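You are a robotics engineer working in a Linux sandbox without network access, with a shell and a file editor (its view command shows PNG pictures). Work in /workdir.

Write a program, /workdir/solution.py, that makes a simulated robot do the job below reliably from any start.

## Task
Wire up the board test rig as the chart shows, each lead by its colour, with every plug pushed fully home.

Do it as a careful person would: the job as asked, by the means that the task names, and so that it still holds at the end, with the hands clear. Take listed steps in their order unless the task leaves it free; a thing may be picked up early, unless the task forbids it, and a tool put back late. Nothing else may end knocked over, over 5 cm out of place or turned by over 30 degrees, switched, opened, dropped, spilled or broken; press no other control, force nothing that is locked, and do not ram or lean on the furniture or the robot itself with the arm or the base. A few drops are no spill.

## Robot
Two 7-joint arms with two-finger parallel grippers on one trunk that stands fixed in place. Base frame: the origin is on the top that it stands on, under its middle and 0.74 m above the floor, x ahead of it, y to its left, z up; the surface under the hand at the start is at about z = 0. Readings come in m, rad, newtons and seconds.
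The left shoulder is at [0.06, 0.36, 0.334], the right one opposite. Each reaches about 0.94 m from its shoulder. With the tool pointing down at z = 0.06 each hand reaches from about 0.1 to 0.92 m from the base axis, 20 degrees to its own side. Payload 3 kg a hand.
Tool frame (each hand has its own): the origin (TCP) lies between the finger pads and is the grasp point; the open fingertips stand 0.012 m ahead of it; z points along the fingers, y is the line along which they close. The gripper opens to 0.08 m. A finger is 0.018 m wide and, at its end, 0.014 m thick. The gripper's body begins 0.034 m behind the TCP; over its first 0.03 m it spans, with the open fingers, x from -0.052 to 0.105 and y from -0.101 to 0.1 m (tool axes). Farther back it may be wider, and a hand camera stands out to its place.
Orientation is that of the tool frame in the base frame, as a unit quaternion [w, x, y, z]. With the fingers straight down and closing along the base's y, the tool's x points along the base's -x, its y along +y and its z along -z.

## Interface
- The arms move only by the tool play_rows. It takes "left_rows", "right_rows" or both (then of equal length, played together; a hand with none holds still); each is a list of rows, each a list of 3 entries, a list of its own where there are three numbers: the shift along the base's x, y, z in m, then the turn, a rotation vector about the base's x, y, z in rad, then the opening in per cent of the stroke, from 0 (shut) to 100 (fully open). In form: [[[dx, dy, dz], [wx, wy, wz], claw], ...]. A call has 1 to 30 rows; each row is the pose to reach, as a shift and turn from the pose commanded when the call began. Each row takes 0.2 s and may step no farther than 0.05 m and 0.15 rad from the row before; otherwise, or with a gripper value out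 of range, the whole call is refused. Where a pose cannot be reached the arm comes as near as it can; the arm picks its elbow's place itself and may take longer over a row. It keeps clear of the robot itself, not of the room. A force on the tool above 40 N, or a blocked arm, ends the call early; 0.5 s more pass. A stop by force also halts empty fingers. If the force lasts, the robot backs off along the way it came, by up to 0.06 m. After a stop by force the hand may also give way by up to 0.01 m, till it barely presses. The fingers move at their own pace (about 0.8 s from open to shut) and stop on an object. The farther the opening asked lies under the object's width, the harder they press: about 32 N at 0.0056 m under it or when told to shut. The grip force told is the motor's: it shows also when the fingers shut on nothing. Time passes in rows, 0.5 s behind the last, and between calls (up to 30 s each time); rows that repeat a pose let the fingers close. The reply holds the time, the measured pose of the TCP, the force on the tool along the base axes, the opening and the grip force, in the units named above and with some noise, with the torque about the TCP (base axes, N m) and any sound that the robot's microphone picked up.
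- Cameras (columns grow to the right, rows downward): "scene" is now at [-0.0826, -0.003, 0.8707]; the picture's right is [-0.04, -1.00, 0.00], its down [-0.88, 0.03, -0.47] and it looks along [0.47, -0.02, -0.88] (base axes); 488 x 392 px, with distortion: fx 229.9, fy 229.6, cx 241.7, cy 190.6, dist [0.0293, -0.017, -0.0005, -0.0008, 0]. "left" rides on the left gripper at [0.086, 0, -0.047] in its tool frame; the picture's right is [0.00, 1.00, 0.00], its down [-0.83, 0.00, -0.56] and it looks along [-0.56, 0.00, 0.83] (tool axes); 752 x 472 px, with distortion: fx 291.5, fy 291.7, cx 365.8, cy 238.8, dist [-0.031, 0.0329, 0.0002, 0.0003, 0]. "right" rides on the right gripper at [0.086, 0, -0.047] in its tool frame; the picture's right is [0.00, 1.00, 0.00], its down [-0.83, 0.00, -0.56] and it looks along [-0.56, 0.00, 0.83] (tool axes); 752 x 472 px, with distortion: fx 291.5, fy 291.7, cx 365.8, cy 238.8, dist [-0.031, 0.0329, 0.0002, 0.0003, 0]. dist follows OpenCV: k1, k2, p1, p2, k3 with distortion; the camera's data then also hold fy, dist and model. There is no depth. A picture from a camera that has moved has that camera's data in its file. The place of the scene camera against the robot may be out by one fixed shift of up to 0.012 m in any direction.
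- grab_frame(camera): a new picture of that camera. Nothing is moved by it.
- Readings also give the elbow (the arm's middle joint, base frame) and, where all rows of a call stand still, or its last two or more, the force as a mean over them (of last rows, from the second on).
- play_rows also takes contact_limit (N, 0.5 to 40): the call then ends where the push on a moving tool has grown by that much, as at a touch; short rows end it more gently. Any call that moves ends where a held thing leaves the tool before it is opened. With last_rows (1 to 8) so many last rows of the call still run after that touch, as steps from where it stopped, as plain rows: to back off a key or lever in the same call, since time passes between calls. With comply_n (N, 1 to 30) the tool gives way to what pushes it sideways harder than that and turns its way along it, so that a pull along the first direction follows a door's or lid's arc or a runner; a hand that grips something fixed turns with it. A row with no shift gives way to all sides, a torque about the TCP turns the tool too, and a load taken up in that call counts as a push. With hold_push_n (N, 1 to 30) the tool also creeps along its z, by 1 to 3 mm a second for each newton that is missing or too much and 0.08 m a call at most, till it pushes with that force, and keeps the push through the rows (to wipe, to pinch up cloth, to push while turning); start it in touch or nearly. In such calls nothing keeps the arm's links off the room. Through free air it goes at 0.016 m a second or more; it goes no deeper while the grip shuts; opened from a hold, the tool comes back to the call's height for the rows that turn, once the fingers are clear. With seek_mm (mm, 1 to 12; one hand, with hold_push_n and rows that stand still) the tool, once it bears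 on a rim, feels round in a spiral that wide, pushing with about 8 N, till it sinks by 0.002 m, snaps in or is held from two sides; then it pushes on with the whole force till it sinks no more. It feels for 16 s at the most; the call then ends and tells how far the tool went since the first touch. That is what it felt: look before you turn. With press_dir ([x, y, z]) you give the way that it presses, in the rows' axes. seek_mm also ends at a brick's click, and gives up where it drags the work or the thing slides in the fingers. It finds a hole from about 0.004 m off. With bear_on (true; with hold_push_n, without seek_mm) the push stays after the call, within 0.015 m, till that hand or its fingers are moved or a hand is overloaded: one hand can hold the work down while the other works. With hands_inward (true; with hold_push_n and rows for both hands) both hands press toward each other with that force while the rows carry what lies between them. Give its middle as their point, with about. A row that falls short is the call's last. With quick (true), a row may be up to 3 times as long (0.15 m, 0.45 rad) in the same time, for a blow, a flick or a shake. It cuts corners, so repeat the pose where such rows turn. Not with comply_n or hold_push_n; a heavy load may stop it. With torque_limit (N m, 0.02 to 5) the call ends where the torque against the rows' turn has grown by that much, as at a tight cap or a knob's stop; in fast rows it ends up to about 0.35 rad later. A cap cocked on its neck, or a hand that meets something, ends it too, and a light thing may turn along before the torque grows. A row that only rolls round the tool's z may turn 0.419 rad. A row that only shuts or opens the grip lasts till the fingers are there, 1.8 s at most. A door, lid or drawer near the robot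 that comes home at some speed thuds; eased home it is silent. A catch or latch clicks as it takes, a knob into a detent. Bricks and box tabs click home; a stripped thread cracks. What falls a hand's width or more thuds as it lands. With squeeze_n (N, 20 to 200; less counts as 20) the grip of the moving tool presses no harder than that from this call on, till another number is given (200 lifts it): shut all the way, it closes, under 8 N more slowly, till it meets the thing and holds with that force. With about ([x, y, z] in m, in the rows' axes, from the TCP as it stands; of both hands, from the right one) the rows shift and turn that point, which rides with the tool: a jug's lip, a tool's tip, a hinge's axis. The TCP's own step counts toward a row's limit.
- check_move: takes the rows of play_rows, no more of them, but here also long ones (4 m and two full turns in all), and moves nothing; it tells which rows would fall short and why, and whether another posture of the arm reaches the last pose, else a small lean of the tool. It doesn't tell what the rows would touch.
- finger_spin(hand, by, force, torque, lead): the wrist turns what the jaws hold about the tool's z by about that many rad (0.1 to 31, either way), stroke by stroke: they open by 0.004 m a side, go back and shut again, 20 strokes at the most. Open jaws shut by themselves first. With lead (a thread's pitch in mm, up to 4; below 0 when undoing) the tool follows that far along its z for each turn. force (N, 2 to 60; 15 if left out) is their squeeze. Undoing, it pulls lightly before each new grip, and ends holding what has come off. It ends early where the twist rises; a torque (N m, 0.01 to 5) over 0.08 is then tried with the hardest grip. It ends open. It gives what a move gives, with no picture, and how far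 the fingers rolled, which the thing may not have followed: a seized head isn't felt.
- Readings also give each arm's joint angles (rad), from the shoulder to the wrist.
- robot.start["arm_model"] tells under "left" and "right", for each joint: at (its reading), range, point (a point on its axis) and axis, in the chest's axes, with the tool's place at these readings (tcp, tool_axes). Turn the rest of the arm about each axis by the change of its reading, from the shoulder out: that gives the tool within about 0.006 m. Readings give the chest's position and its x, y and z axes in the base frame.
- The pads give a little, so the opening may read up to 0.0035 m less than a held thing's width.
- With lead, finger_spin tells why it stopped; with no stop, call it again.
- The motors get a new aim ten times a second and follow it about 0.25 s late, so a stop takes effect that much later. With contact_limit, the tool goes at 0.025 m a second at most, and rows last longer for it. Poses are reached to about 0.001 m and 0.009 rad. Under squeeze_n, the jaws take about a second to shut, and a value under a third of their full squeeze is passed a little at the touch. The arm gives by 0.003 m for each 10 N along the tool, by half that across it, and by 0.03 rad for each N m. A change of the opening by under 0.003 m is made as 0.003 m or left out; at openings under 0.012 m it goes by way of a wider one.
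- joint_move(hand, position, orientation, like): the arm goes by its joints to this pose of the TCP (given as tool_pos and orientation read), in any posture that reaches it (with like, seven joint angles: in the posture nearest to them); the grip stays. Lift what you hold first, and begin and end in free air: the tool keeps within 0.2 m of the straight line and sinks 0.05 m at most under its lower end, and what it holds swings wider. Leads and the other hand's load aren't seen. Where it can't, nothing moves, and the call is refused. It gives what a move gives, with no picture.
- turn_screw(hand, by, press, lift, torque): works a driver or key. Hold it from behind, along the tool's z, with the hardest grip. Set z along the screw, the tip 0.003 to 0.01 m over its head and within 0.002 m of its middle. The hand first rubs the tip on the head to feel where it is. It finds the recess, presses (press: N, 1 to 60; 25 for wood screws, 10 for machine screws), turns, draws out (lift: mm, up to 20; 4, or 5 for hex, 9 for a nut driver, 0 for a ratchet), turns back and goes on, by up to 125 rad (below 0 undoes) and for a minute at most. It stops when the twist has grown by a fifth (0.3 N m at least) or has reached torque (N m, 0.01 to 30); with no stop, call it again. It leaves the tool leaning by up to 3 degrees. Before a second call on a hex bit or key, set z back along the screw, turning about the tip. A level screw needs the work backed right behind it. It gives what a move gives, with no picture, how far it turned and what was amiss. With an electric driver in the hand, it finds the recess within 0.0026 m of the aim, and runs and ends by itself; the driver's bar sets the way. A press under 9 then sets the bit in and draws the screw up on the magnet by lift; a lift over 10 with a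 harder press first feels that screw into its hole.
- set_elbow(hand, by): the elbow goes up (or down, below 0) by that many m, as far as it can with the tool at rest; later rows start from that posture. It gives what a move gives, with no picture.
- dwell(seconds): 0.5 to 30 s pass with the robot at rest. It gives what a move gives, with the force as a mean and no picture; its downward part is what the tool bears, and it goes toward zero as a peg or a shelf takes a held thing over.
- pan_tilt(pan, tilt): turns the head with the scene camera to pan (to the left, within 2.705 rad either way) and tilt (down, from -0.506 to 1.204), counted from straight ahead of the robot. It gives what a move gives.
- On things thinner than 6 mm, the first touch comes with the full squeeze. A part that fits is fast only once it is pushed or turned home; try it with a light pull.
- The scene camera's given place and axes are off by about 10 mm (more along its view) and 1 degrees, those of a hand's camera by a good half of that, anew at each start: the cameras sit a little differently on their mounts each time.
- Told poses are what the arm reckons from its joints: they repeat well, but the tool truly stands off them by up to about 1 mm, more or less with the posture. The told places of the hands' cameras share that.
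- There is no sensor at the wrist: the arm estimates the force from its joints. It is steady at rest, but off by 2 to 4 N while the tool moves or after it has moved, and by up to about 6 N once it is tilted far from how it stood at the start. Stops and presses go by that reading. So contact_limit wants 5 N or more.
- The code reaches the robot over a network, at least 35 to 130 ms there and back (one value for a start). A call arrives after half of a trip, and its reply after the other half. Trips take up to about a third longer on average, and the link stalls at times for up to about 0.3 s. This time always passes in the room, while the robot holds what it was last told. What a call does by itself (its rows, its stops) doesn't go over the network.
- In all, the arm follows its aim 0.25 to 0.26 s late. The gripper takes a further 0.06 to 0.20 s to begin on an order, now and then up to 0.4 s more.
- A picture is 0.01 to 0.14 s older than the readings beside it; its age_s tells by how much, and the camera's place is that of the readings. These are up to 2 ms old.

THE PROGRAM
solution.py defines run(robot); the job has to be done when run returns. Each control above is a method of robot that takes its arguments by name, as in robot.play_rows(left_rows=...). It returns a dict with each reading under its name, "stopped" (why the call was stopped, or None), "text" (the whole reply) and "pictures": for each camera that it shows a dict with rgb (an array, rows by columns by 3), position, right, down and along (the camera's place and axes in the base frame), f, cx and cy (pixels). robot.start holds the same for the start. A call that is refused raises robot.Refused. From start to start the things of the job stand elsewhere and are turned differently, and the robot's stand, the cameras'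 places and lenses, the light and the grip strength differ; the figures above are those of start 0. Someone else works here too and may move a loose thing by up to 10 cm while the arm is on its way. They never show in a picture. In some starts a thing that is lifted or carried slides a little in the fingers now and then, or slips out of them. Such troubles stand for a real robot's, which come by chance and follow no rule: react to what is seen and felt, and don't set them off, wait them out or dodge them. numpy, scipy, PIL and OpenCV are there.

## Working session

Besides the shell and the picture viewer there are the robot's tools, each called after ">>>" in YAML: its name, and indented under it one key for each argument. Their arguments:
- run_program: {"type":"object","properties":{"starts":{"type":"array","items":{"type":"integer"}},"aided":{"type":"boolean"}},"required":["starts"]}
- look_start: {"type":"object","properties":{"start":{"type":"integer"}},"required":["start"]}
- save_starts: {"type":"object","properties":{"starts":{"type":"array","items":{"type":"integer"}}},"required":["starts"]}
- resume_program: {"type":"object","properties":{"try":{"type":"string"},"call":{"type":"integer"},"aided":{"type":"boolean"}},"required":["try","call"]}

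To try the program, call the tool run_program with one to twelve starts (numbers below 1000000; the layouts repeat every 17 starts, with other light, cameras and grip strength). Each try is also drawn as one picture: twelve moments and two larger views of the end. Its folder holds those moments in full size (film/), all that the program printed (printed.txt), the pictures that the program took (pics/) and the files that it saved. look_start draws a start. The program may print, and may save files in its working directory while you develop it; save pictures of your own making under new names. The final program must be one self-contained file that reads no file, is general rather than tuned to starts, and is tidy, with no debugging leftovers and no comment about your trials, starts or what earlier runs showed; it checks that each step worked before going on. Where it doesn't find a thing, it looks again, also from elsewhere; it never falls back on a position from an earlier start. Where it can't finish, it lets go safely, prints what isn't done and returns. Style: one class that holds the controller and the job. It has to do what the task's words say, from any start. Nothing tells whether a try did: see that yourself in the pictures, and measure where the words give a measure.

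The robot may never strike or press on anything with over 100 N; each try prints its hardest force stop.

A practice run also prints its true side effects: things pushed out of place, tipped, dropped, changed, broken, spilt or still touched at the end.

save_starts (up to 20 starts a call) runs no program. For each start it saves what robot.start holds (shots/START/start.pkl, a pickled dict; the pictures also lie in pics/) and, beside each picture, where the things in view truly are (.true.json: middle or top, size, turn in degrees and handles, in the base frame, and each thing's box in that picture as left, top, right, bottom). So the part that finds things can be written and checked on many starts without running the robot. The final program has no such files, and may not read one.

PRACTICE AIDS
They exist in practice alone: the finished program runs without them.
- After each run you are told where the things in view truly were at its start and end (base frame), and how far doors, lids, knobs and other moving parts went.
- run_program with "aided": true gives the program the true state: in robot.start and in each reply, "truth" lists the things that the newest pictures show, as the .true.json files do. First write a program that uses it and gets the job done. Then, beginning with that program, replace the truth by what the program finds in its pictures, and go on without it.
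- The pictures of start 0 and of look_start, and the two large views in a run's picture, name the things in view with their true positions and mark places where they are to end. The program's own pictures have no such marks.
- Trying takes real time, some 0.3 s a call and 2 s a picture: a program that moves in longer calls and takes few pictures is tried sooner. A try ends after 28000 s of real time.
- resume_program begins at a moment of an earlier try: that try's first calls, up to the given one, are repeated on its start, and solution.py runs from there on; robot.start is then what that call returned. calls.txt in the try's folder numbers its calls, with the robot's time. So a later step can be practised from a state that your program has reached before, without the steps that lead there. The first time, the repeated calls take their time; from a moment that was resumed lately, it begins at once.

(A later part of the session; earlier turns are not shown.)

View /tmp/m.png

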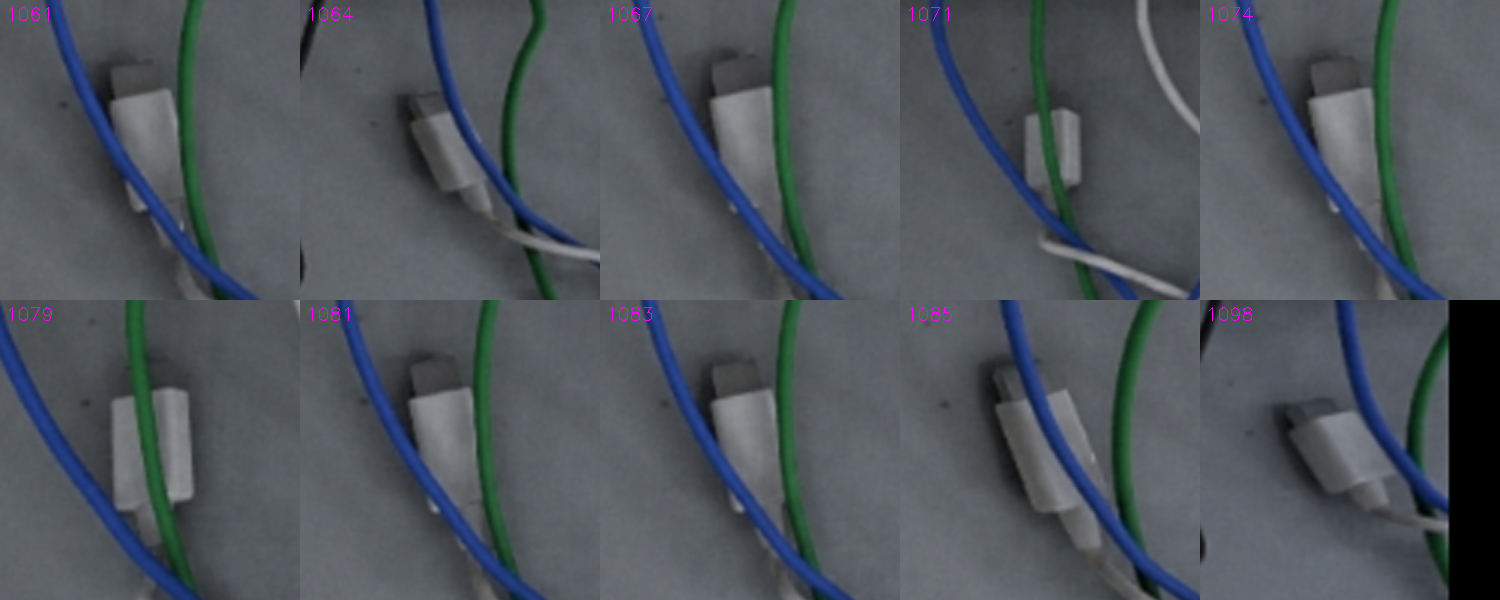

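```bash
cd /workdir; wc -l src/*; cat src/a_head.py src/b_geom.py
```

```text
   73 src/a_head.py
   59 src/b_geom.py
  153 src/c_kin.py
   59 src/d_cam.py
  142 src/e_sock.py
  265 src/f_plug.py
  298 src/g_plan.py
  634 src/h_job.py
 1683 total
"""Wires up the board test rig: each lead goes, by its colour, to the sockets that the chart shows.

Poses are (position, rotation matrix) pairs in the base frame. The rig's frame has its origin on
the bench under the RAIL socket, x into the instruments and y to the left. A plug's frame has its
origin where the pin leaves the body, and x along the pin.
"""
import contextlib
import functools
import itertools
from types import SimpleNamespace

import cv2
import numpy as np
from scipy.optimize import least_squares
from scipy.spatial import cKDTree
from scipy.spatial.transform import Rotation

# The rig: the sockets' places along its front, and each instrument's span and height.
SOCKETS = {
    "supply +": 0.329, "supply EARTH": 0.293, "supply -": 0.257,
    "current meter A": 0.201, "current meter mA": 0.165, "current meter COM": 0.129,
    "jig BAT+": 0.072, "jig BAT-": 0.036, "jig RAIL": 0.0, "jig GND": -0.036, "jig USB": -0.072,
    "voltage meter V": -0.131, "voltage meter COM": -0.167, "flash unit USB": -0.239,
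}
SOCKET_HEIGHT = 0.040
INSTRUMENTS = [(0.234, 0.348, 0.110), (0.105, 0.219, 0.100), (-0.094, 0.093, 0.075),
               (-0.190, -0.110, 0.100), (-0.272, -0.205, 0.075)]

# The plugs by the colour of the lead: their sizes, the widest gap of fingers that hold one fit for use,
# and the depth at which its pin has surely entered a socket.
BODY_LENGTH, BOOT_LENGTH, EDGE_RADIUS = 0.028, 0.010, 0.0025
BANANA = SimpleNamespace(half_width=0.006, half_height=0.006, pin=0.014, widest=0.0139, entered=0.005)
USB = SimpleNamespace(half_width=0.008, half_height=0.005, pin=0.009, widest=0.0163, entered=0.0025)
PLUGS = {"black": BANANA, "red": BANANA, "green": BANANA, "yellow": BANANA, "white": USB, "blue": BANANA}

# The colour scores at which a pixel begins to have a lead's colour, and has it wholly.
COLOUR_SCALES = {"black": (0.4, 0.8), "red": (0.3, 0.9), "green": (0.12, 0.42), "yellow": (0.35, 0.95),
                 "white": (0.05, 0.35), "blue": (0.18, 0.56)}
SHADE_SCALES = {"black": (0.2, 1.2), "white": (-0.3, 0.4)}

# The robot: the mast of the head, the left hand's waiting place, and the point between the pads
# that a hand's camera faces (tool frame).
MAST = np.zeros(3), np.array([-0.2, 0.0, 0.62])
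PARK = np.array([0.60, 0.33, 0.78])
HAND_CORNERS = np.array([[0.1, 0.0, -0.06], [0.0, 0.1, -0.06], [0.0, -0.1, -0.06]])
PAD_FRONT = np.array([0.009, 0.0, 0.001])
HANDS = ("left", "right")
STROKE = 0.08
FINGER_THICKNESS = 0.014
EMPTY_GAP = 0.0005
GIVE = 0.0003  # how far an arm yields to a force, in m for each N

# The job: how far behind its front a plug is held, and the fingers' heights over the bench when
# they carry a plug, when they pass over the rig, when no plugged lead can reach them any more and
# when a whole lead hangs from them.
GRIP_BACK = 0.021
CARRY_HEIGHT = 0.095
CLEAR_HEIGHT = 0.135
FREE_HEIGHT = 0.25
HANG_HEIGHT = 0.505
OUT_LIMIT = 0.004  # a plug that seems to stand farther out of its socket is not home

# Loose leads: the places along the rig where one may be laid, the distance between its plugs there, and
# the hand's way to land it (back from and aside of the far plug's spot, down, turned and leaning).
SLOTS = np.arange(-0.36, 0.431, 0.01)
LEAD_WIDTH = 0.05
LANDING = ((0.02, 0.02, 0.0, 2.7, 0.1), (0.02, 0.02, 0.06, 2.7, 0.2), (0.07, 0.025, 0.15, 2.7, 0.35),
           (0.11, 0.035, 0.25, 2.5, 0.4), (0.09, 0.07, 0.32, 1.3, 0.35))

CHART = {"black": ["supply -", "jig BAT-"], "red": ["supply +", "current meter A"],
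         "green": ["jig GND", "voltage meter COM"], "yellow": ["current meter COM", "jig BAT+"],
         "white": ["jig USB", "flash unit USB"], "blue": ["jig RAIL", "voltage meter V"]}


# ---------------------------------------------------------------- geometry

def turn(vector):
    return Rotation.from_rotvec(vector).as_matrix()


def turn_between(start, end):
    return Rotation.from_matrix(end @ start.T).as_rotvec()


def heading(yaw, pitch=0.0):
    """A frame whose x axis points along yaw and rises by pitch."""
    return turn([0, 0, yaw]) @ turn([0, -pitch, 0])


def yaw_of(rotation):
    return np.arctan2(rotation[1, 0], rotation[0, 0])


def fingers_down(yaw=0.0, tilt=0.0):
    """The tool's rotation with the camera behind the fingers, which lean forward by tilt."""
    return heading(yaw, tilt) @ np.diag([-1.0, 1.0, -1.0])


def place(pose, points):
    return pose[0] + np.asarray(points, float) @ pose[1].T


def within(pose, points):
    return (np.asarray(points, float) - pose[0]) @ pose[1]


def compose(outer, inner):
    return place(outer, inner[0]), outer[1] @ inner[1]


def invert(pose):
    return -pose[0] @ pose[1], pose[1].T


def shifted(pose, shift):
    return pose[0] + shift, pose[1]


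def segment_distance(points, start, end):
    line = end - start
    share = np.clip((points - start) @ line / (line @ line + 1e-12), 0, 1)
    return np.linalg.norm(points - start - share[..., None] * line, axis=-1)


def box_points(xs, ys, zs, step):
    axes = [np.linspace(low, high, int((high - low) / step) + 2) for low, high in (xs, ys, zs)]
    return np.array(list(itertools.product(*axes)))


def socket_point(rig, name):
    return place(rig, [0, SOCKETS[name], SOCKET_HEIGHT])
```

```bash
cd /workdir; sed -n 1,330p src/h_job.py
```

```text
# ---------------------------------------------------------------- the controller and the job

class RigWirer:
    """One hand works at a time while the other waits aside. A step that fails raises RuntimeError."""

    def __init__(self, robot):
        self.robot = robot
        self.state = robot.start
        self.hand = None
        self.arms, self.nominal, self.opening, self.mount_error, self.rigs = {}, {}, {}, {}, {}
        for hand in HANDS:
            self.arms[hand] = arm_model(robot.start["arm_model"][hand], np.array(robot.start["chest position"]))
            self.nominal[hand] = compose(invert(self.pose(hand)), told_pose(robot.start["pictures"][hand]))
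            self.opening[hand] = robot.start[hand + "_finger_gap"]
            self.mount_error[hand] = np.zeros(6)
        self.wiring = {}
        self.plugged = {}
        self.loose = {colour: [] for colour in PLUGS}
        self.linked = set()
        self.moves = dict.fromkeys(PLUGS, 0)
        self.missed = []
        self.held = None
        self.heard = {"snap": 0, "pop": 0}

    # ------------------------------------------------------------ readings and motion

    @property
    def arm(self):
        return self.arms[self.hand]

    @property
    def rig(self):
        return self.rigs[self.hand]

    @property
    def gap(self):
        return self.state[self.hand + "_finger_gap"]

    @property
    def force(self):
        return np.array(self.state.get(self.hand + "_mean force", self.state[self.hand + "_force"]))

    @property
    def angles(self):
        return np.array(self.state[self.hand + "_joint angles"])

    def pose(self, hand=None):
        hand = hand or self.hand
        rotation = Rotation.from_quat(np.roll(self.state[hand + "_orientation"], -1))
        return np.array(self.state[hand + "_tool_pos"]), rotation.as_matrix()

    def call(self, control, **arguments):
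        """Calls one of the robot's controls, and listens for plugs that snap in or pop out."""
        reply = control(**arguments)
        for sound in self.heard:
            self.heard[sound] += str(reply.get("heard")).count(sound)
        return reply

    def picture(self, camera):
        return self.call(self.robot.grab_frame, camera=camera)["pictures"][camera]

    def look(self):
        return make_view(self.picture(self.hand), self.nominal[self.hand], self.mount_error[self.hand])

    def play(self, shift=(0, 0, 0), swing=(0, 0, 0), step=0.02, hold=0, **limits):
        """Shifts and turns the tool evenly. With limits, tells whether one of them stopped the motion."""
        count = int(np.clip(np.ceil(max(np.linalg.norm(shift) / step, np.linalg.norm(swing) / 0.1)), 1, 30 - hold))
        claw = float(np.clip(100 * self.opening[self.hand] / STROKE, 0, 100))
        rows = [[[float(v) * k / count for v in shift], [float(v) * k / count for v in swing], claw]
                for k in [*range(1, count + 1), *[count] * hold]]
        self.state = self.call(self.robot.play_rows, **{self.hand + "_rows": rows}, **limits)
        if self.state["stopped"] and not limits:
            raise RuntimeError(self.state["stopped"])
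        return bool(self.state["stopped"])

    def move(self, goal, **options):
        """A short straight move. With limits, tells whether one of them stopped it."""
        position, rotation = self.pose()
        stopped = self.play(goal[0] - position, turn_between(rotation, goal[1]), **options)
        if not stopped and np.linalg.norm(self.pose()[0] - goal[0]) > 0.008:
            raise RuntimeError("the arm fell short of its goal")
        return stopped

    def set_fingers(self, opening):
        if abs(opening - self.opening[self.hand]) > 0.001:
            self.opening[self.hand] = opening
            self.play(hold=2)

    def travel(self, *goals, tolerance=0.015, onward=None):
        """A long move near the straight lines through some poses, in postures that keep the elbow in and up."""
        path = plan_path(self.arm, self.angles, [self.pose(), *goals], onward, tolerance, 2 if self.held else 100)
        if path is None:
            raise RuntimeError("the way is out of the arm's reach")
        for pose, like in path:
            if self.held and self.carry(pose, like):
                continue
            try:
                self.drive(self.robot.joint_move, position=pose[0].tolist(), like=like.tolist(),
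                           orientation=np.roll(Rotation.from_matrix(pose[1]).as_quat(), 1).tolist())
            except self.robot.Refused:
                if self.extra_strain(like) > 15 and self.angles[1] < 0:
                    self.drive(self.robot.set_elbow, by=0.1)
                self.move(pose)

    def drive(self, control, **arguments):
        self.state = self.call(control, hand=self.hand, **arguments)
        if self.state["stopped"]:
            raise RuntimeError(self.state["stopped"])

    def extra_strain(self, like):
        return -np.diff(strain(self.arm, np.array([self.angles, like])))[0]

    def carry(self, goal, like):
        """A slow move that ends as soon as the held lead pulls. Tells whether the arm kept to the planned posture."""
        position, rotation = self.pose()
        if self.play(goal[0] - position, turn_between(rotation, goal[1]), step=0.01, contact_limit=10):
            raise RuntimeError("the lead is caught or has left the fingers")
        drifted = goal[0][2] > 0.15 and np.abs(self.angles - like).max() > 0.3
        return not drifted and self.extra_strain(like) < 6 and np.linalg.norm(self.pose()[0] - goal[0]) < 0.005

    def rise(self, height=CLEAR_HEIGHT):
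        """Takes the hand straight up, and frees the open fingers of a cable that holds them back."""
        for opening, reach, limit in ((0.07, 1, 10), (0.07, 1, 10), (0.006, 1, 10), (0.07, 2, 10), (0.006, 2, 10),
                                      (0.07, 2, 22), (0.006, 1, 22)):
            up = height - self.pose()[0][2]
            if up < 0.01 or not self.play([0, 0, up], step=0.006, contact_limit=limit) or self.held:
                return
            self.shed_cable(opening, reach)
        raise RuntimeError("a cable holds the hand back")

    def shed_cable(self, opening, reach):
        """A cable hangs on a finger or round both: they open wide or nearly shut, and give way to its pull."""
        position, rotation = self.pose()
        side = rotation[:, 1] * np.sign(self.force @ rotation[:, 1])
        self.play([0, 0, np.clip(0.075 - position[2], -0.02 * reach, 0)])
        self.opening[self.hand] = opening
        self.play(0.04 * reach * side * [1, 1, 0] * (opening > 0.01), step=0.008, hold=3, contact_limit=10)

    def park(self):
        self.rise()
        self.travel((PARK * [1, -inward(self.arm), 1], fingers_down(0, 0.7)), tolerance=0.05)

    def use(self, hand):
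        if hand != self.hand:
            self.park()
            self.hand = hand
            self.travel((np.array([0.42, -0.2 * inward(self.arms[hand]), 0.35]), fingers_down()), tolerance=0.05)

    # ------------------------------------------------------------ finding the rig

    def find_rig(self):
        """Parks the hands, spots the rig with the head and measures it with each hand's camera."""
        for self.hand in HANDS:
            self.opening[self.hand], (x, _, z) = 0.0, self.pose()[0]
            self.play([min(0.46 - x, 0), 0, max(0.52 - z, 0)], hold=2)
            self.park()
        pan, tilt = self.state["head pan, tilt"]
        for turn_by, lift_by in ((0, 0), (0, 0.15), (0.3, 0.1), (-0.3, 0.1)):
            if turn_by or lift_by:
                self.state = self.call(self.robot.pan_tilt, pan=pan + turn_by, tilt=tilt - lift_by)
            guess = spot_rig(make_view(self.picture("scene")))
            if guess:
                break
        else:
            raise RuntimeError("the rig was not found")
        for hand in HANDS:
            self.use(hand)
            guess = self.measure_rig(guess)
            for aside in (0.0, -0.2 * inward(self.arms[hand])):
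                self.look_down(place(guess, [-0.19, aside, 0]), 0.24)
                self.linked |= {pair for pair in crossings(self.loose) if self.far_apart(pair)}

    def measure_rig(self, guess):
        """Pictures of the sockets from several sides give the rig's pose and how the camera sits."""
        side = 1 if self.hand == "left" else -1
        for extra in (0.0, 0.03, -0.03):
            pictures, rig = [], None
            for back, aside, height, yaw, tilt in ((0.10, 0.10, 0.15, 0.0, 0.5), (0.09, 0.02, 0.10, 0.3, 0.4),
                                                   (0.09, 0.14, 0.10, -0.3, 0.4), (0.07, 0.06, 0.07, 0.0, 0.2)):
                self.travel((place(rig or guess, [-back, side * aside + extra, height]),
                             fingers_down(side * yaw, tilt)), tolerance=0.025)
                pictures.append(self.picture(self.hand))
                rig = rig or match_sockets(make_view(pictures[-1]), guess)
                if rig is None:
                    break
            self.rise()
            result = rig and adjust(pictures, self.nominal[self.hand], rig)
            if result:
                self.rigs[self.hand], self.mount_error[self.hand] = result
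                return self.rig
        raise RuntimeError("the sockets were not found")

    # ------------------------------------------------------------ finding the plugs

    def free_sockets(self, colour):
        return [name for name in self.wiring[colour] if name not in self.plugged]

    def far_apart(self, colours):
        """Whether leads go to such different parts of the rig that they must not be hooked into each other."""
        return np.ptp([np.mean([SOCKETS[name] for name in self.wiring[colour]]) for colour in colours]) > 0.15

    def look_down(self, point, height=0.15, nearest=-0.09):
        """Maps the bench from above a point and notes the loose plugs that show."""
        if point[1] * inward(self.arm) > 0.2 and len(self.rigs) == 2:
            self.use("left" if point[1] > 0 else "right")
        x, y, _ = within(self.rig, point)
        self.rise()
        self.travel((place(self.rig, [min(x, nearest) + 0.065, y, height]), self.rig[1] @ fingers_down(0, -0.35)))
        bench = bench_map(self.look(), self.rig, self.plugged)
        bench.leads, bench.plugs = map_leads(bench, self.rig, self.plugged), {}
        for colour in self.wiring:
            count = len(self.free_sockets(colour))
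            found = bench.plugs[colour] = find_plugs(bench, self.rig, colour)[:count] if count else []
            for plug in found:
                survey_plug(plug, bench.leads)
            unseen = [old for old in self.loose[colour] if (height > 0.2 or not on_map(bench, old.middle))
                      and all(np.linalg.norm(old.middle - plug.middle) > 0.03 for plug in found)]
            self.loose[colour] = (found + unseen)[:count]
        return bench

    def survey(self):
        for y in sorted((-0.19, 0.19), key=lambda y: abs(y - self.pose()[0][1])):
            self.look_down(np.array([self.rig[0][0] - 0.19, y, 0]), 0.24)

    def locate(self, colour, rank=lambda plug: 0):
        """A bench map from right above a lead's loose plugs, or above the first in rank if they lie apart.

        The bench is searched if they are not where they were last seen.
        """
        search = [(-0.17, y, 0.24) for y in (0.25, -0.25)] + [(-0.1, y, 0.15) for y in np.arange(-0.3, 0.41, 0.14)]
        search += [(-0.26, y, 0.24) for y in (0.35, 0.12, -0.12, -0.35)]
        for looks in range(22):
            if self.loose[colour]:
                self.loose[colour].sort(key=rank)
                points = [plug.middle for plug in self.loose[colour]]
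                point = np.mean(points, 0) if np.ptp(points, axis=0).max() < 0.09 else points[0]
                del self.loose[colour][0]
                bench = self.look_down(point)
                if any(np.linalg.norm(plug.middle - point) < 0.06 or looks > 2 for plug in bench.plugs[colour]):
                    return bench
            elif search:
                x, y, height = search.pop(0)
                self.look_down(place(self.rig, [x, y, 0]), height)
        raise LookupError("no loose plug was found")

    # ------------------------------------------------------------ handling a plug

    def check_hold(self, shape):
        if not 2 * shape.half_width - 0.0028 < self.gap < shape.widest:
            raise RuntimeError("the plug is not between the fingers")

    def take(self, plug, grasp, bench):
        """Shuts the fingers on a plug or its cable, after a second look from close by.

        Among hanging cables the fingers come down shut and push them aside, so that none gets between them.
        """
        tool = grasp.tool
        self.missed.append(tool[0])
        self.travel((np.r_[tool[0][:2], CLEAR_HEIGHT], tool[1]), onward=tool)
        self.opening[self.hand] = 0.0 if grasp.hanging > 4 else grasp.opening
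        self.move(shifted(tool, [0, 0, 0.046]), hold=1)
        if grasp.on_body:
            pose, fits = fit_plug(self.look(), grey_near(bench, plug.middle), plug.colour, plug.pose,
                                  [0.002, 0.003, 0.001, 0.05, 0.03, 0.06], 10.0)
            if fits.sum() > 20 and fits.mean() > 0.4:
                tool = grasp_pose(pose, grasp)
            elif grasp.hanging + grasp.lying == 0:
                raise RuntimeError("the plug is no longer where it was seen")
        above = shifted(tool, [0, 0, 0.0145 - grasp.height])
        if self.opening[self.hand] == 0:
            start = shifted(above, sweep_start(self.rig, self.plugged, plug, tool))
            self.move(shifted(start, [0, 0, 0.032]), hold=1)
            self.move(start, step=0.005, contact_limit=8)
            self.move(above, step=0.005, contact_limit=8)
            self.set_fingers(grasp.opening)
        else:
            self.move(shifted(above, [0, 0, 0.006]))
        self.move(tool, step=0.003, contact_limit=7)
        short = self.pose()[0] - tool[0]
        if np.linalg.norm(short) > 0.0055 or grasp.height + short[2] > plug.shape.half_height + 0.0005:
            raise RuntimeError("something lies under the hand")
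        self.set_fingers(0.0)
        if grasp.on_body:
            self.check_hold(plug.shape)
        elif not EMPTY_GAP < self.gap < 0.008:
            raise RuntimeError("the cable is not between the fingers")
        self.missed.pop()

    def draw_back(self, grasp):
        """Brings the held plug far enough from the rig to pass up between the plugs that are in."""
        room = within(self.rig, self.pose()[0])[0] + min(0.08 + grasp.behind, 0.14)
        if room > 0.002:
            self.play(-room * self.rig[1][:, 0] + [0, 0, 0.002], step=0.005, contact_limit=25)

    def lift(self, plug, grasp):
        """Draws a plug out from under the cables that cross it and lifts it."""
        x, y, _ = within(plug.pose, plug.hanging).T
        crossing = x[(np.abs(y) < 0.008) & (x > -0.02 - 2 * grasp.behind) & (x < plug.shape.pin + 0.003)]
        if len(crossing) > 10:
            self.play(-min(plug.shape.pin + 0.006 - np.median(crossing), 0.045) * grasp.ahead + [0, 0, 0.003],
                      step=0.005, contact_limit=8)
        self.draw_back(grasp)
        self.rise(CARRY_HEIGHT)

    def lay_out(self, step):
        """Lifts a whole lead till it hangs free of all others, and lands its far plug on a clear spot."""
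        colour = step.plug.colour
        self.travel(*step.lifting, onward=step.landing[0], tolerance=0.025)
        self.linked = {pair for pair in self.linked if colour not in pair}
        self.travel(*step.landing, onward=(step.far_spot + [0.02, 0, CARRY_HEIGHT], fingers_down(0, step.grasp.tilt)))
        self.loose[colour] = [laid_plug(step.far_spot)]

    def lay_down(self, step):
        """Lays the held plug on a clear place, trailing it so that it lies straight."""
        plug, grasp = step.plug, step.grasp
        _, pose = laying_pose(self.arm, step.spots, grasp)
        trail = np.array([0 if grasp.on_body else min(grasp.behind, 0.04), 0, 0])
        self.travel((np.r_[(pose[0] + trail)[:2], CARRY_HEIGHT], pose[1]), onward=pose)
        self.move(shifted(pose, trail + [0, 0, 0.04]))
        self.move(pose, step=0.005, contact_limit=7)
        self.loose[plug.colour] = [laid_plug(pose[0] * [1, 1, 0] + [grasp.behind, 0, 0]), *self.other_plugs(plug)]
        self.release()

    def other_plugs(self, plug):
        return [other for other in self.loose[plug.colour] if other is not plug]

    def release(self):
        self.held = None
        self.set_fingers(max(self.gap + 0.009, 0.015))
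```

```bash
cd /workdir; sed -n 331,700p src/h_job.py
```

```text
        self.rise(FREE_HEIGHT)

    def let_go(self):
        """After a step that failed: lays down whatever is held and takes the hand up out of the way."""
        if self.held and self.gap > EMPTY_GAP:
            try:
                self.draw_back(self.held.grasp)
                self.rise(CARRY_HEIGHT)
                self.lay_down(self.held)
            except RuntimeError as trouble:
                print(f"The plug is put down on the spot: {trouble}")
        if self.opening[self.hand] == 0 and self.gap > EMPTY_GAP:
            self.play([0, 0, min(0.018 - self.pose()[0][2], 0)], step=0.005, contact_limit=8)
            self.release()
        self.held = None
        self.rise(FREE_HEIGHT)

    def carry_out(self, step):
        """Takes a plug, and plugs it in if the step names a socket; else lays it down in a better place."""
        plug, grasp = step.plug, step.grasp
        self.take(plug, grasp, step.bench)
        self.held, hold = step, hold_on(self.pose(), plug, grasp)
        self.lift(plug, grasp)
        if step.lifting:
            self.lay_out(step)
        if not step.name:
            return self.lay_down(step)
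        self.check_hold(plug.shape)
        socket, step.at_socket = self.aim(plug, step.name, hold), True
        rest = self.enter(plug.shape, socket, hold)
        self.level(plug.shape, socket, hold, rest)
        self.push_home(plug.shape, socket, hold, rest)
        self.leave_socket(plug, step.name)

    def leave_socket(self, plug, name):
        self.plugged[name], self.held = plug.colour, None
        self.loose[plug.colour] = self.other_plugs(plug)
        self.set_fingers(2 * plug.shape.half_width + 0.009)
        self.play(self.rig[1] @ [-0.012, 0, 0.03], step=0.012)
        self.rise(FREE_HEIGHT)

    def aim(self, plug, name, hold):
        """Carries the plug to its socket and looks past it; gives the socket's pose as the camera sees it."""
        socket = socket_point(self.rig, name), self.rig[1]
        side = np.sign(within(socket, self.pose()[0])[1]) or 1.0

        def tool_at(back, aside, up):
            return compose(socket, compose((np.array([-plug.shape.pin - back, aside, up]), np.eye(3)), invert(hold)))

        self.travel(tool_at(0.035, 0.018 * side, 0.045), onward=tool_at(-plug.shape.pin, 0, 0))
        for aside in (0.018, -0.018, 0.0):
            self.move(tool_at(0.012, aside * side, 0.028), hold=1)
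            self.check_hold(plug.shape)
            offset = socket_offset(self.look(), self.rig, name, self.plugged)
            if offset is not None:
                return shifted(socket, offset)
        return socket

    def tip(self, shape, socket, hold):
        """Where the tip of the held plug's pin is in a socket's frame."""
        return within(socket, place(compose(self.pose(), hold), [shape.pin, 0, 0]))

    def enter(self, shape, socket, hold):
        """Feeds the pin into the socket gently; feels for the hole, also higher and lower, if it meets the rim."""
        axis, self.heard["snap"] = socket[1][:, 0], 0
        start = compose(shifted(socket, -(shape.pin + 0.005) * axis), invert(hold))
        self.move(shifted(start, [0, 0, 0.024] - 0.004 * axis))
        self.move(shifted(start, -0.002 * axis), step=0.008)
        for up in (0.0, 0.005, -0.005):
            self.move(shifted(start, [0, 0, up]), hold=2)
            self.check_hold(shape)
            rest = self.force
            self.play((shape.entered + 0.008) * axis, step=0.0012, hold=2, contact_limit=12)
            if self.tip(shape, socket, hold)[0] > shape.entered:
                return rest
            self.play(-0.003 * axis, hold=1)
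            self.play(hold=3, hold_push_n=12, seek_mm=4, press_dir=axis.tolist())
            if self.heard["snap"] or "sank" in str(self.state["stopped"]) and self.tip(shape, socket, hold)[0] > 0.002:
                return rest
            self.play(-0.005 * axis)
        raise RuntimeError("the pin does not enter the socket")

    def level(self, shape, socket, hold, rest):
        """A pin that found its hole only with the hand held higher points downward: the hand leans to level it."""
        higher = self.tip(shape, socket, hold)[2]
        if higher < 0.0017 or self.heard["snap"]:
            return
        self.play((self.force - rest) * GIVE / 2, step=0.004, hold=1, contact_limit=40)
        position, rotation = self.pose()
        for angle in np.arange(min(higher / (shape.pin + 0.003), 0.35), 0.05, -0.04):
            lean = turn(-angle * socket[1][:, 1])
            goal = socket[0] + lean @ (position - socket[0]), lean @ rotation
            if place(goal, HAND_POINTS)[:, 2].min() > 0.008:
                self.move(goal, step=0.002, hold=1, contact_limit=15)
                return

    def push_home(self, shape, socket, hold, rest):
        """Pushes till the plug snaps home, giving way to side forces. One that jams is worked up and down."""
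        axis = socket[1][:, 0]
        for lift in (0, 12, -12, 20, -20):
            for _ in range(7):
                load, depth = self.force - rest, self.tip(shape, socket, hold)[0]
                push = -load @ axis
                if self.heard["snap"]:
                    return
                self.check_hold(shape)
                if push > 32 or depth > shape.pin + 0.004:
                    break
                ahead = np.clip(shape.pin - depth + 0.001, 0.0015, (36 - push) * GIVE)
                self.play(ahead * axis + (load + push * axis - [0, 0, lift]) * GIVE, step=0.0012, hold=2, contact_limit=40)
            self.play((self.force - rest) * GIVE, step=0.004, hold=2, contact_limit=40)
            if depth > shape.pin + 0.004:
                break
        if not self.heard["snap"]:
            raise RuntimeError("the plug does not snap home")

    # ------------------------------------------------------------ choosing the next step

    def spots(self, plug, bench, wanted):
        """The places where a plug may be laid near the rig's y = wanted."""
        ends = [SOCKETS[name] for name in self.wiring[plug.colour] if name in self.plugged]
        ends += [rig_y(self.rig, other) for other in self.other_plugs(plug)]
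        return clear_spots(self.rig, bench, plug.colour, wanted, ends[0] if ends else wanted + 0.1)

    def plan_step(self, hand, plug, bench, spots, name=None, extra=0.0):
        """A hand's step that takes a plug for a socket, or else to lay it on one of some spots, with its cost."""
        scene = self.arms[hand], self.rigs[hand], self.plugged, self.missed, plug
        cost, grasp = plugging_grasp(*scene, name) if name else fetching_grasp(*scene)
        if grasp and not name:
            cost += laying_pose(self.arms[hand], spots, grasp)[0]
        return SimpleNamespace(cost=cost + extra - 2 * plug.clarity + (hand != self.hand), hand=hand, plug=plug,
                               grasp=grasp, name=name, bench=bench, spots=spots, lifting=None, at_socket=False)

    def perform(self, steps):
        """Carries out the cheapest of some steps and tells whether it worked."""
        step = min(steps, key=lambda step: step.cost)
        if step.cost == np.inf:
            raise LookupError("a plug lies where no hand can take it")
        self.use(step.hand)
        worked = self.attempt(self.carry_out, step)
        if step.at_socket and step.name not in self.plugged:
            self.reseat(step.plug.colour, step.name)
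        return worked

    def plug_one(self, colour):
        """Puts in one plug of a lead. If no grasp is fit for that, a plug is only laid in a better way."""
        bench = self.locate(colour)
        plugs = bench.plugs[colour]
        spots = {id(plug): self.spots(plug, bench, rig_y(self.rig, plug)) for plug in plugs}
        steps = [self.plan_step(hand, plug, bench, spots[id(plug)], name, extra)
                 for hand in HANDS for extra, plug, name in pair_up(self.rig, plugs, self.free_sockets(colour))]
        if all(step.cost == np.inf for step in steps):
            steps = [self.plan_step(hand, plug, bench, spots[id(plug)]) for hand in HANDS for plug in plugs]
        self.perform(steps)

    def shift_lead(self, colour, slot):
        """Moves a lead to a slot nearby, plug by plug, the leading one first."""
        way = np.sign(slot - np.mean([rig_y(self.rig, plug) for plug in self.loose[colour]]))
        overview = self.look_down(place(self.rig, [-0.16, slot - 0.05 * way, 0]), 0.24)
        for side in (way, -way):
            def rank(plug):
                return -side * plug.middle[1]

            bench = self.locate(colour, rank)
            plug = min(bench.plugs[colour], key=rank)
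            spots = self.spots(plug, overview, slot + side * LEAD_WIDTH / 2)
            if not self.perform([self.plan_step(hand, plug, bench, spots) for hand in HANDS]):
                return

    def lift_lead(self, colour, slot):
        """Lifts a lead out from among the others and lays it in a slot, the held plug on the hand's inward side."""
        overview = self.look_down(place(self.rig, [-0.16, slot, 0]), 0.24)
        bench, steps = self.locate(colour), []
        for hand, plug in itertools.product(HANDS, bench.plugs[colour]):
            arm, rig = self.arms[hand], self.rigs[hand]
            aside = inward(arm) * LEAD_WIDTH / 2
            spots = clear_spots(rig, overview, colour, slot - aside, slot + 4 * aside)
            step = self.plan_step(hand, plug, bench, spots)
            if step.grasp:
                lifting, step.lifting = lifting_path(arm, plug, step.grasp)
                landing, step.far_spot, step.landing = landing_path(arm, rig, spots, step.grasp)
                far_y = within(rig, step.far_spot)[1]
                step.spots = clear_spots(rig, overview, colour, far_y + 2 * aside, far_y)
                step.cost += lifting + landing if step.grasp.behind < 0.065 else np.inf
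            steps.append(step)
        self.perform(steps)

    # ------------------------------------------------------------ checking the sockets

    def plug_in(self, colour, name):
        """Looks at a socket from above; gives the plug of this colour that sticks in it, or None."""
        for aside in (0.0, 0.03, -0.03):
            bench = self.look_down(place(self.rig, [0, SOCKETS[name] + aside, 0]), 0.15, nearest=-0.03)
            plug = plug_at_socket(bench, (socket_point(self.rig, name), self.rig[1]), colour)
            if plug and (plug.out < OUT_LIMIT or aside):
                return plug
        return None

    def reseat(self, colour, name):
        """Pushes a plug home that sticks in its socket only in part, if there is one."""
        plug = self.plug_in(colour, name)
        if plug is None:
            return
        socket = socket_point(self.rig, name), self.rig[1]
        grasp = socket_grasp(self.rig, plug, socket)
        self.travel((np.r_[grasp.tool[0][:2], CLEAR_HEIGHT], grasp.tool[1]), onward=grasp.tool)
        self.opening[self.hand] = grasp.opening
        self.move(shifted(grasp.tool, [0, 0, 0.03]), hold=2)
        if self.move(grasp.tool, step=0.003, contact_limit=7):
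            raise RuntimeError("something lies under the hand")
        self.set_fingers(0.0)
        self.check_hold(plug.shape)
        self.held = SimpleNamespace(plug=plug, grasp=grasp, spots=self.spots(plug, plug.bench, SOCKETS[name]))
        self.heard["snap"] = 0
        self.push_home(plug.shape, socket, compose(invert(self.pose()), plug.pose), self.force)
        self.leave_socket(plug, name)

    def inspect(self):
        """Looks at every plug that was put in, and sees to those that are missing or stand out.

        For each pop that was heard, the plug that stands out farthest counts among these.
        """
        out = {}
        for name in sorted(self.plugged, key=lambda name: inward(self.arm) * SOCKETS[name]):
            plug = self.plug_in(self.plugged[name], name)
            out[name] = plug.out if plug else np.inf
        faulty = [name for rank, name in enumerate(sorted(out, key=out.get, reverse=True))
                  if out[name] > OUT_LIMIT or rank < self.heard["pop"]]
        for name in faulty:
            self.attempt(self.reseat, self.plugged.pop(name), name)
        self.heard["pop"] = 0
        if faulty:
            raise RuntimeError(f"the plug was not home in {', '.join(faulty)}")

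    # ------------------------------------------------------------ the job

    def attempt(self, action, *arguments):
        """Does something and tells whether it worked; if not, says why and frees the hand."""
        try:
            action(*arguments)
            return True
        except (RuntimeError, self.robot.Refused) as trouble:
            print(f"Trouble: {trouble}")
        for _ in range(2):
            with contextlib.suppress(RuntimeError, self.robot.Refused):
                self.let_go()
                break
        return False

    def connect(self, colour):
        attempts, self.missed = 0, []
        while self.free_sockets(colour):
            if attempts == 6:
                raise LookupError("its plug cannot be brought home")
            count = len(self.plugged)
            self.attempt(self.plug_one, colour)
            attempts = 0 if len(self.plugged) > count else attempts + 1

    def choose_action(self, colours):
        """A lead to go on with, and what to do with it. One that is half in or out of sight comes first."""
        for colour in colours:
            if len(self.free_sockets(colour)) == 1:
                return colour, self.connect
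        if len(colours) > 1:
            self.attempt(self.survey)
        for colour in colours:
            if not self.loose[colour]:
                return colour, self.locate
        colour, slot, lifted = next_action(self.rig, self.wiring, {colour: self.loose[colour] for colour in colours},
                                           self.linked, [colour for colour in colours if self.moves[colour] < 3])
        if slot is None:
            return colour, self.connect
        self.moves[colour], self.missed = self.moves[colour] + 1, []
        return colour, functools.partial(self.lift_lead if lifted else self.shift_lead, slot=slot)

    def wire_up(self):
        """Sorts and connects the leads, till all have had their turn or a plug is heard to pop out."""
        waiting = set()
        for _ in range(30):
            colours = [colour for colour in self.wiring if self.free_sockets(colour) and colour not in waiting]
            if not colours or self.heard["pop"]:
                return
            colour, action = self.choose_action(colours)
            try:
                self.attempt(action, colour)
            except LookupError as trouble:
                print(f"The {colour} lead has to wait: {trouble}")
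                waiting.add(colour)

    def run(self):
        self.wiring = CHART
        if any(self.attempt(self.find_rig) for _ in range(3)):
            for _ in range(5):
                self.wire_up()
                if self.attempt(self.inspect) and not any(map(self.free_sockets, self.wiring)):
                    break
        self.attempt(self.park)
        for colour in self.wiring:
            for name in self.free_sockets(colour):
                print(f"Not done: the {colour} lead is not in the socket {name}.")


def run(robot):
    RigWirer(robot).run()
```

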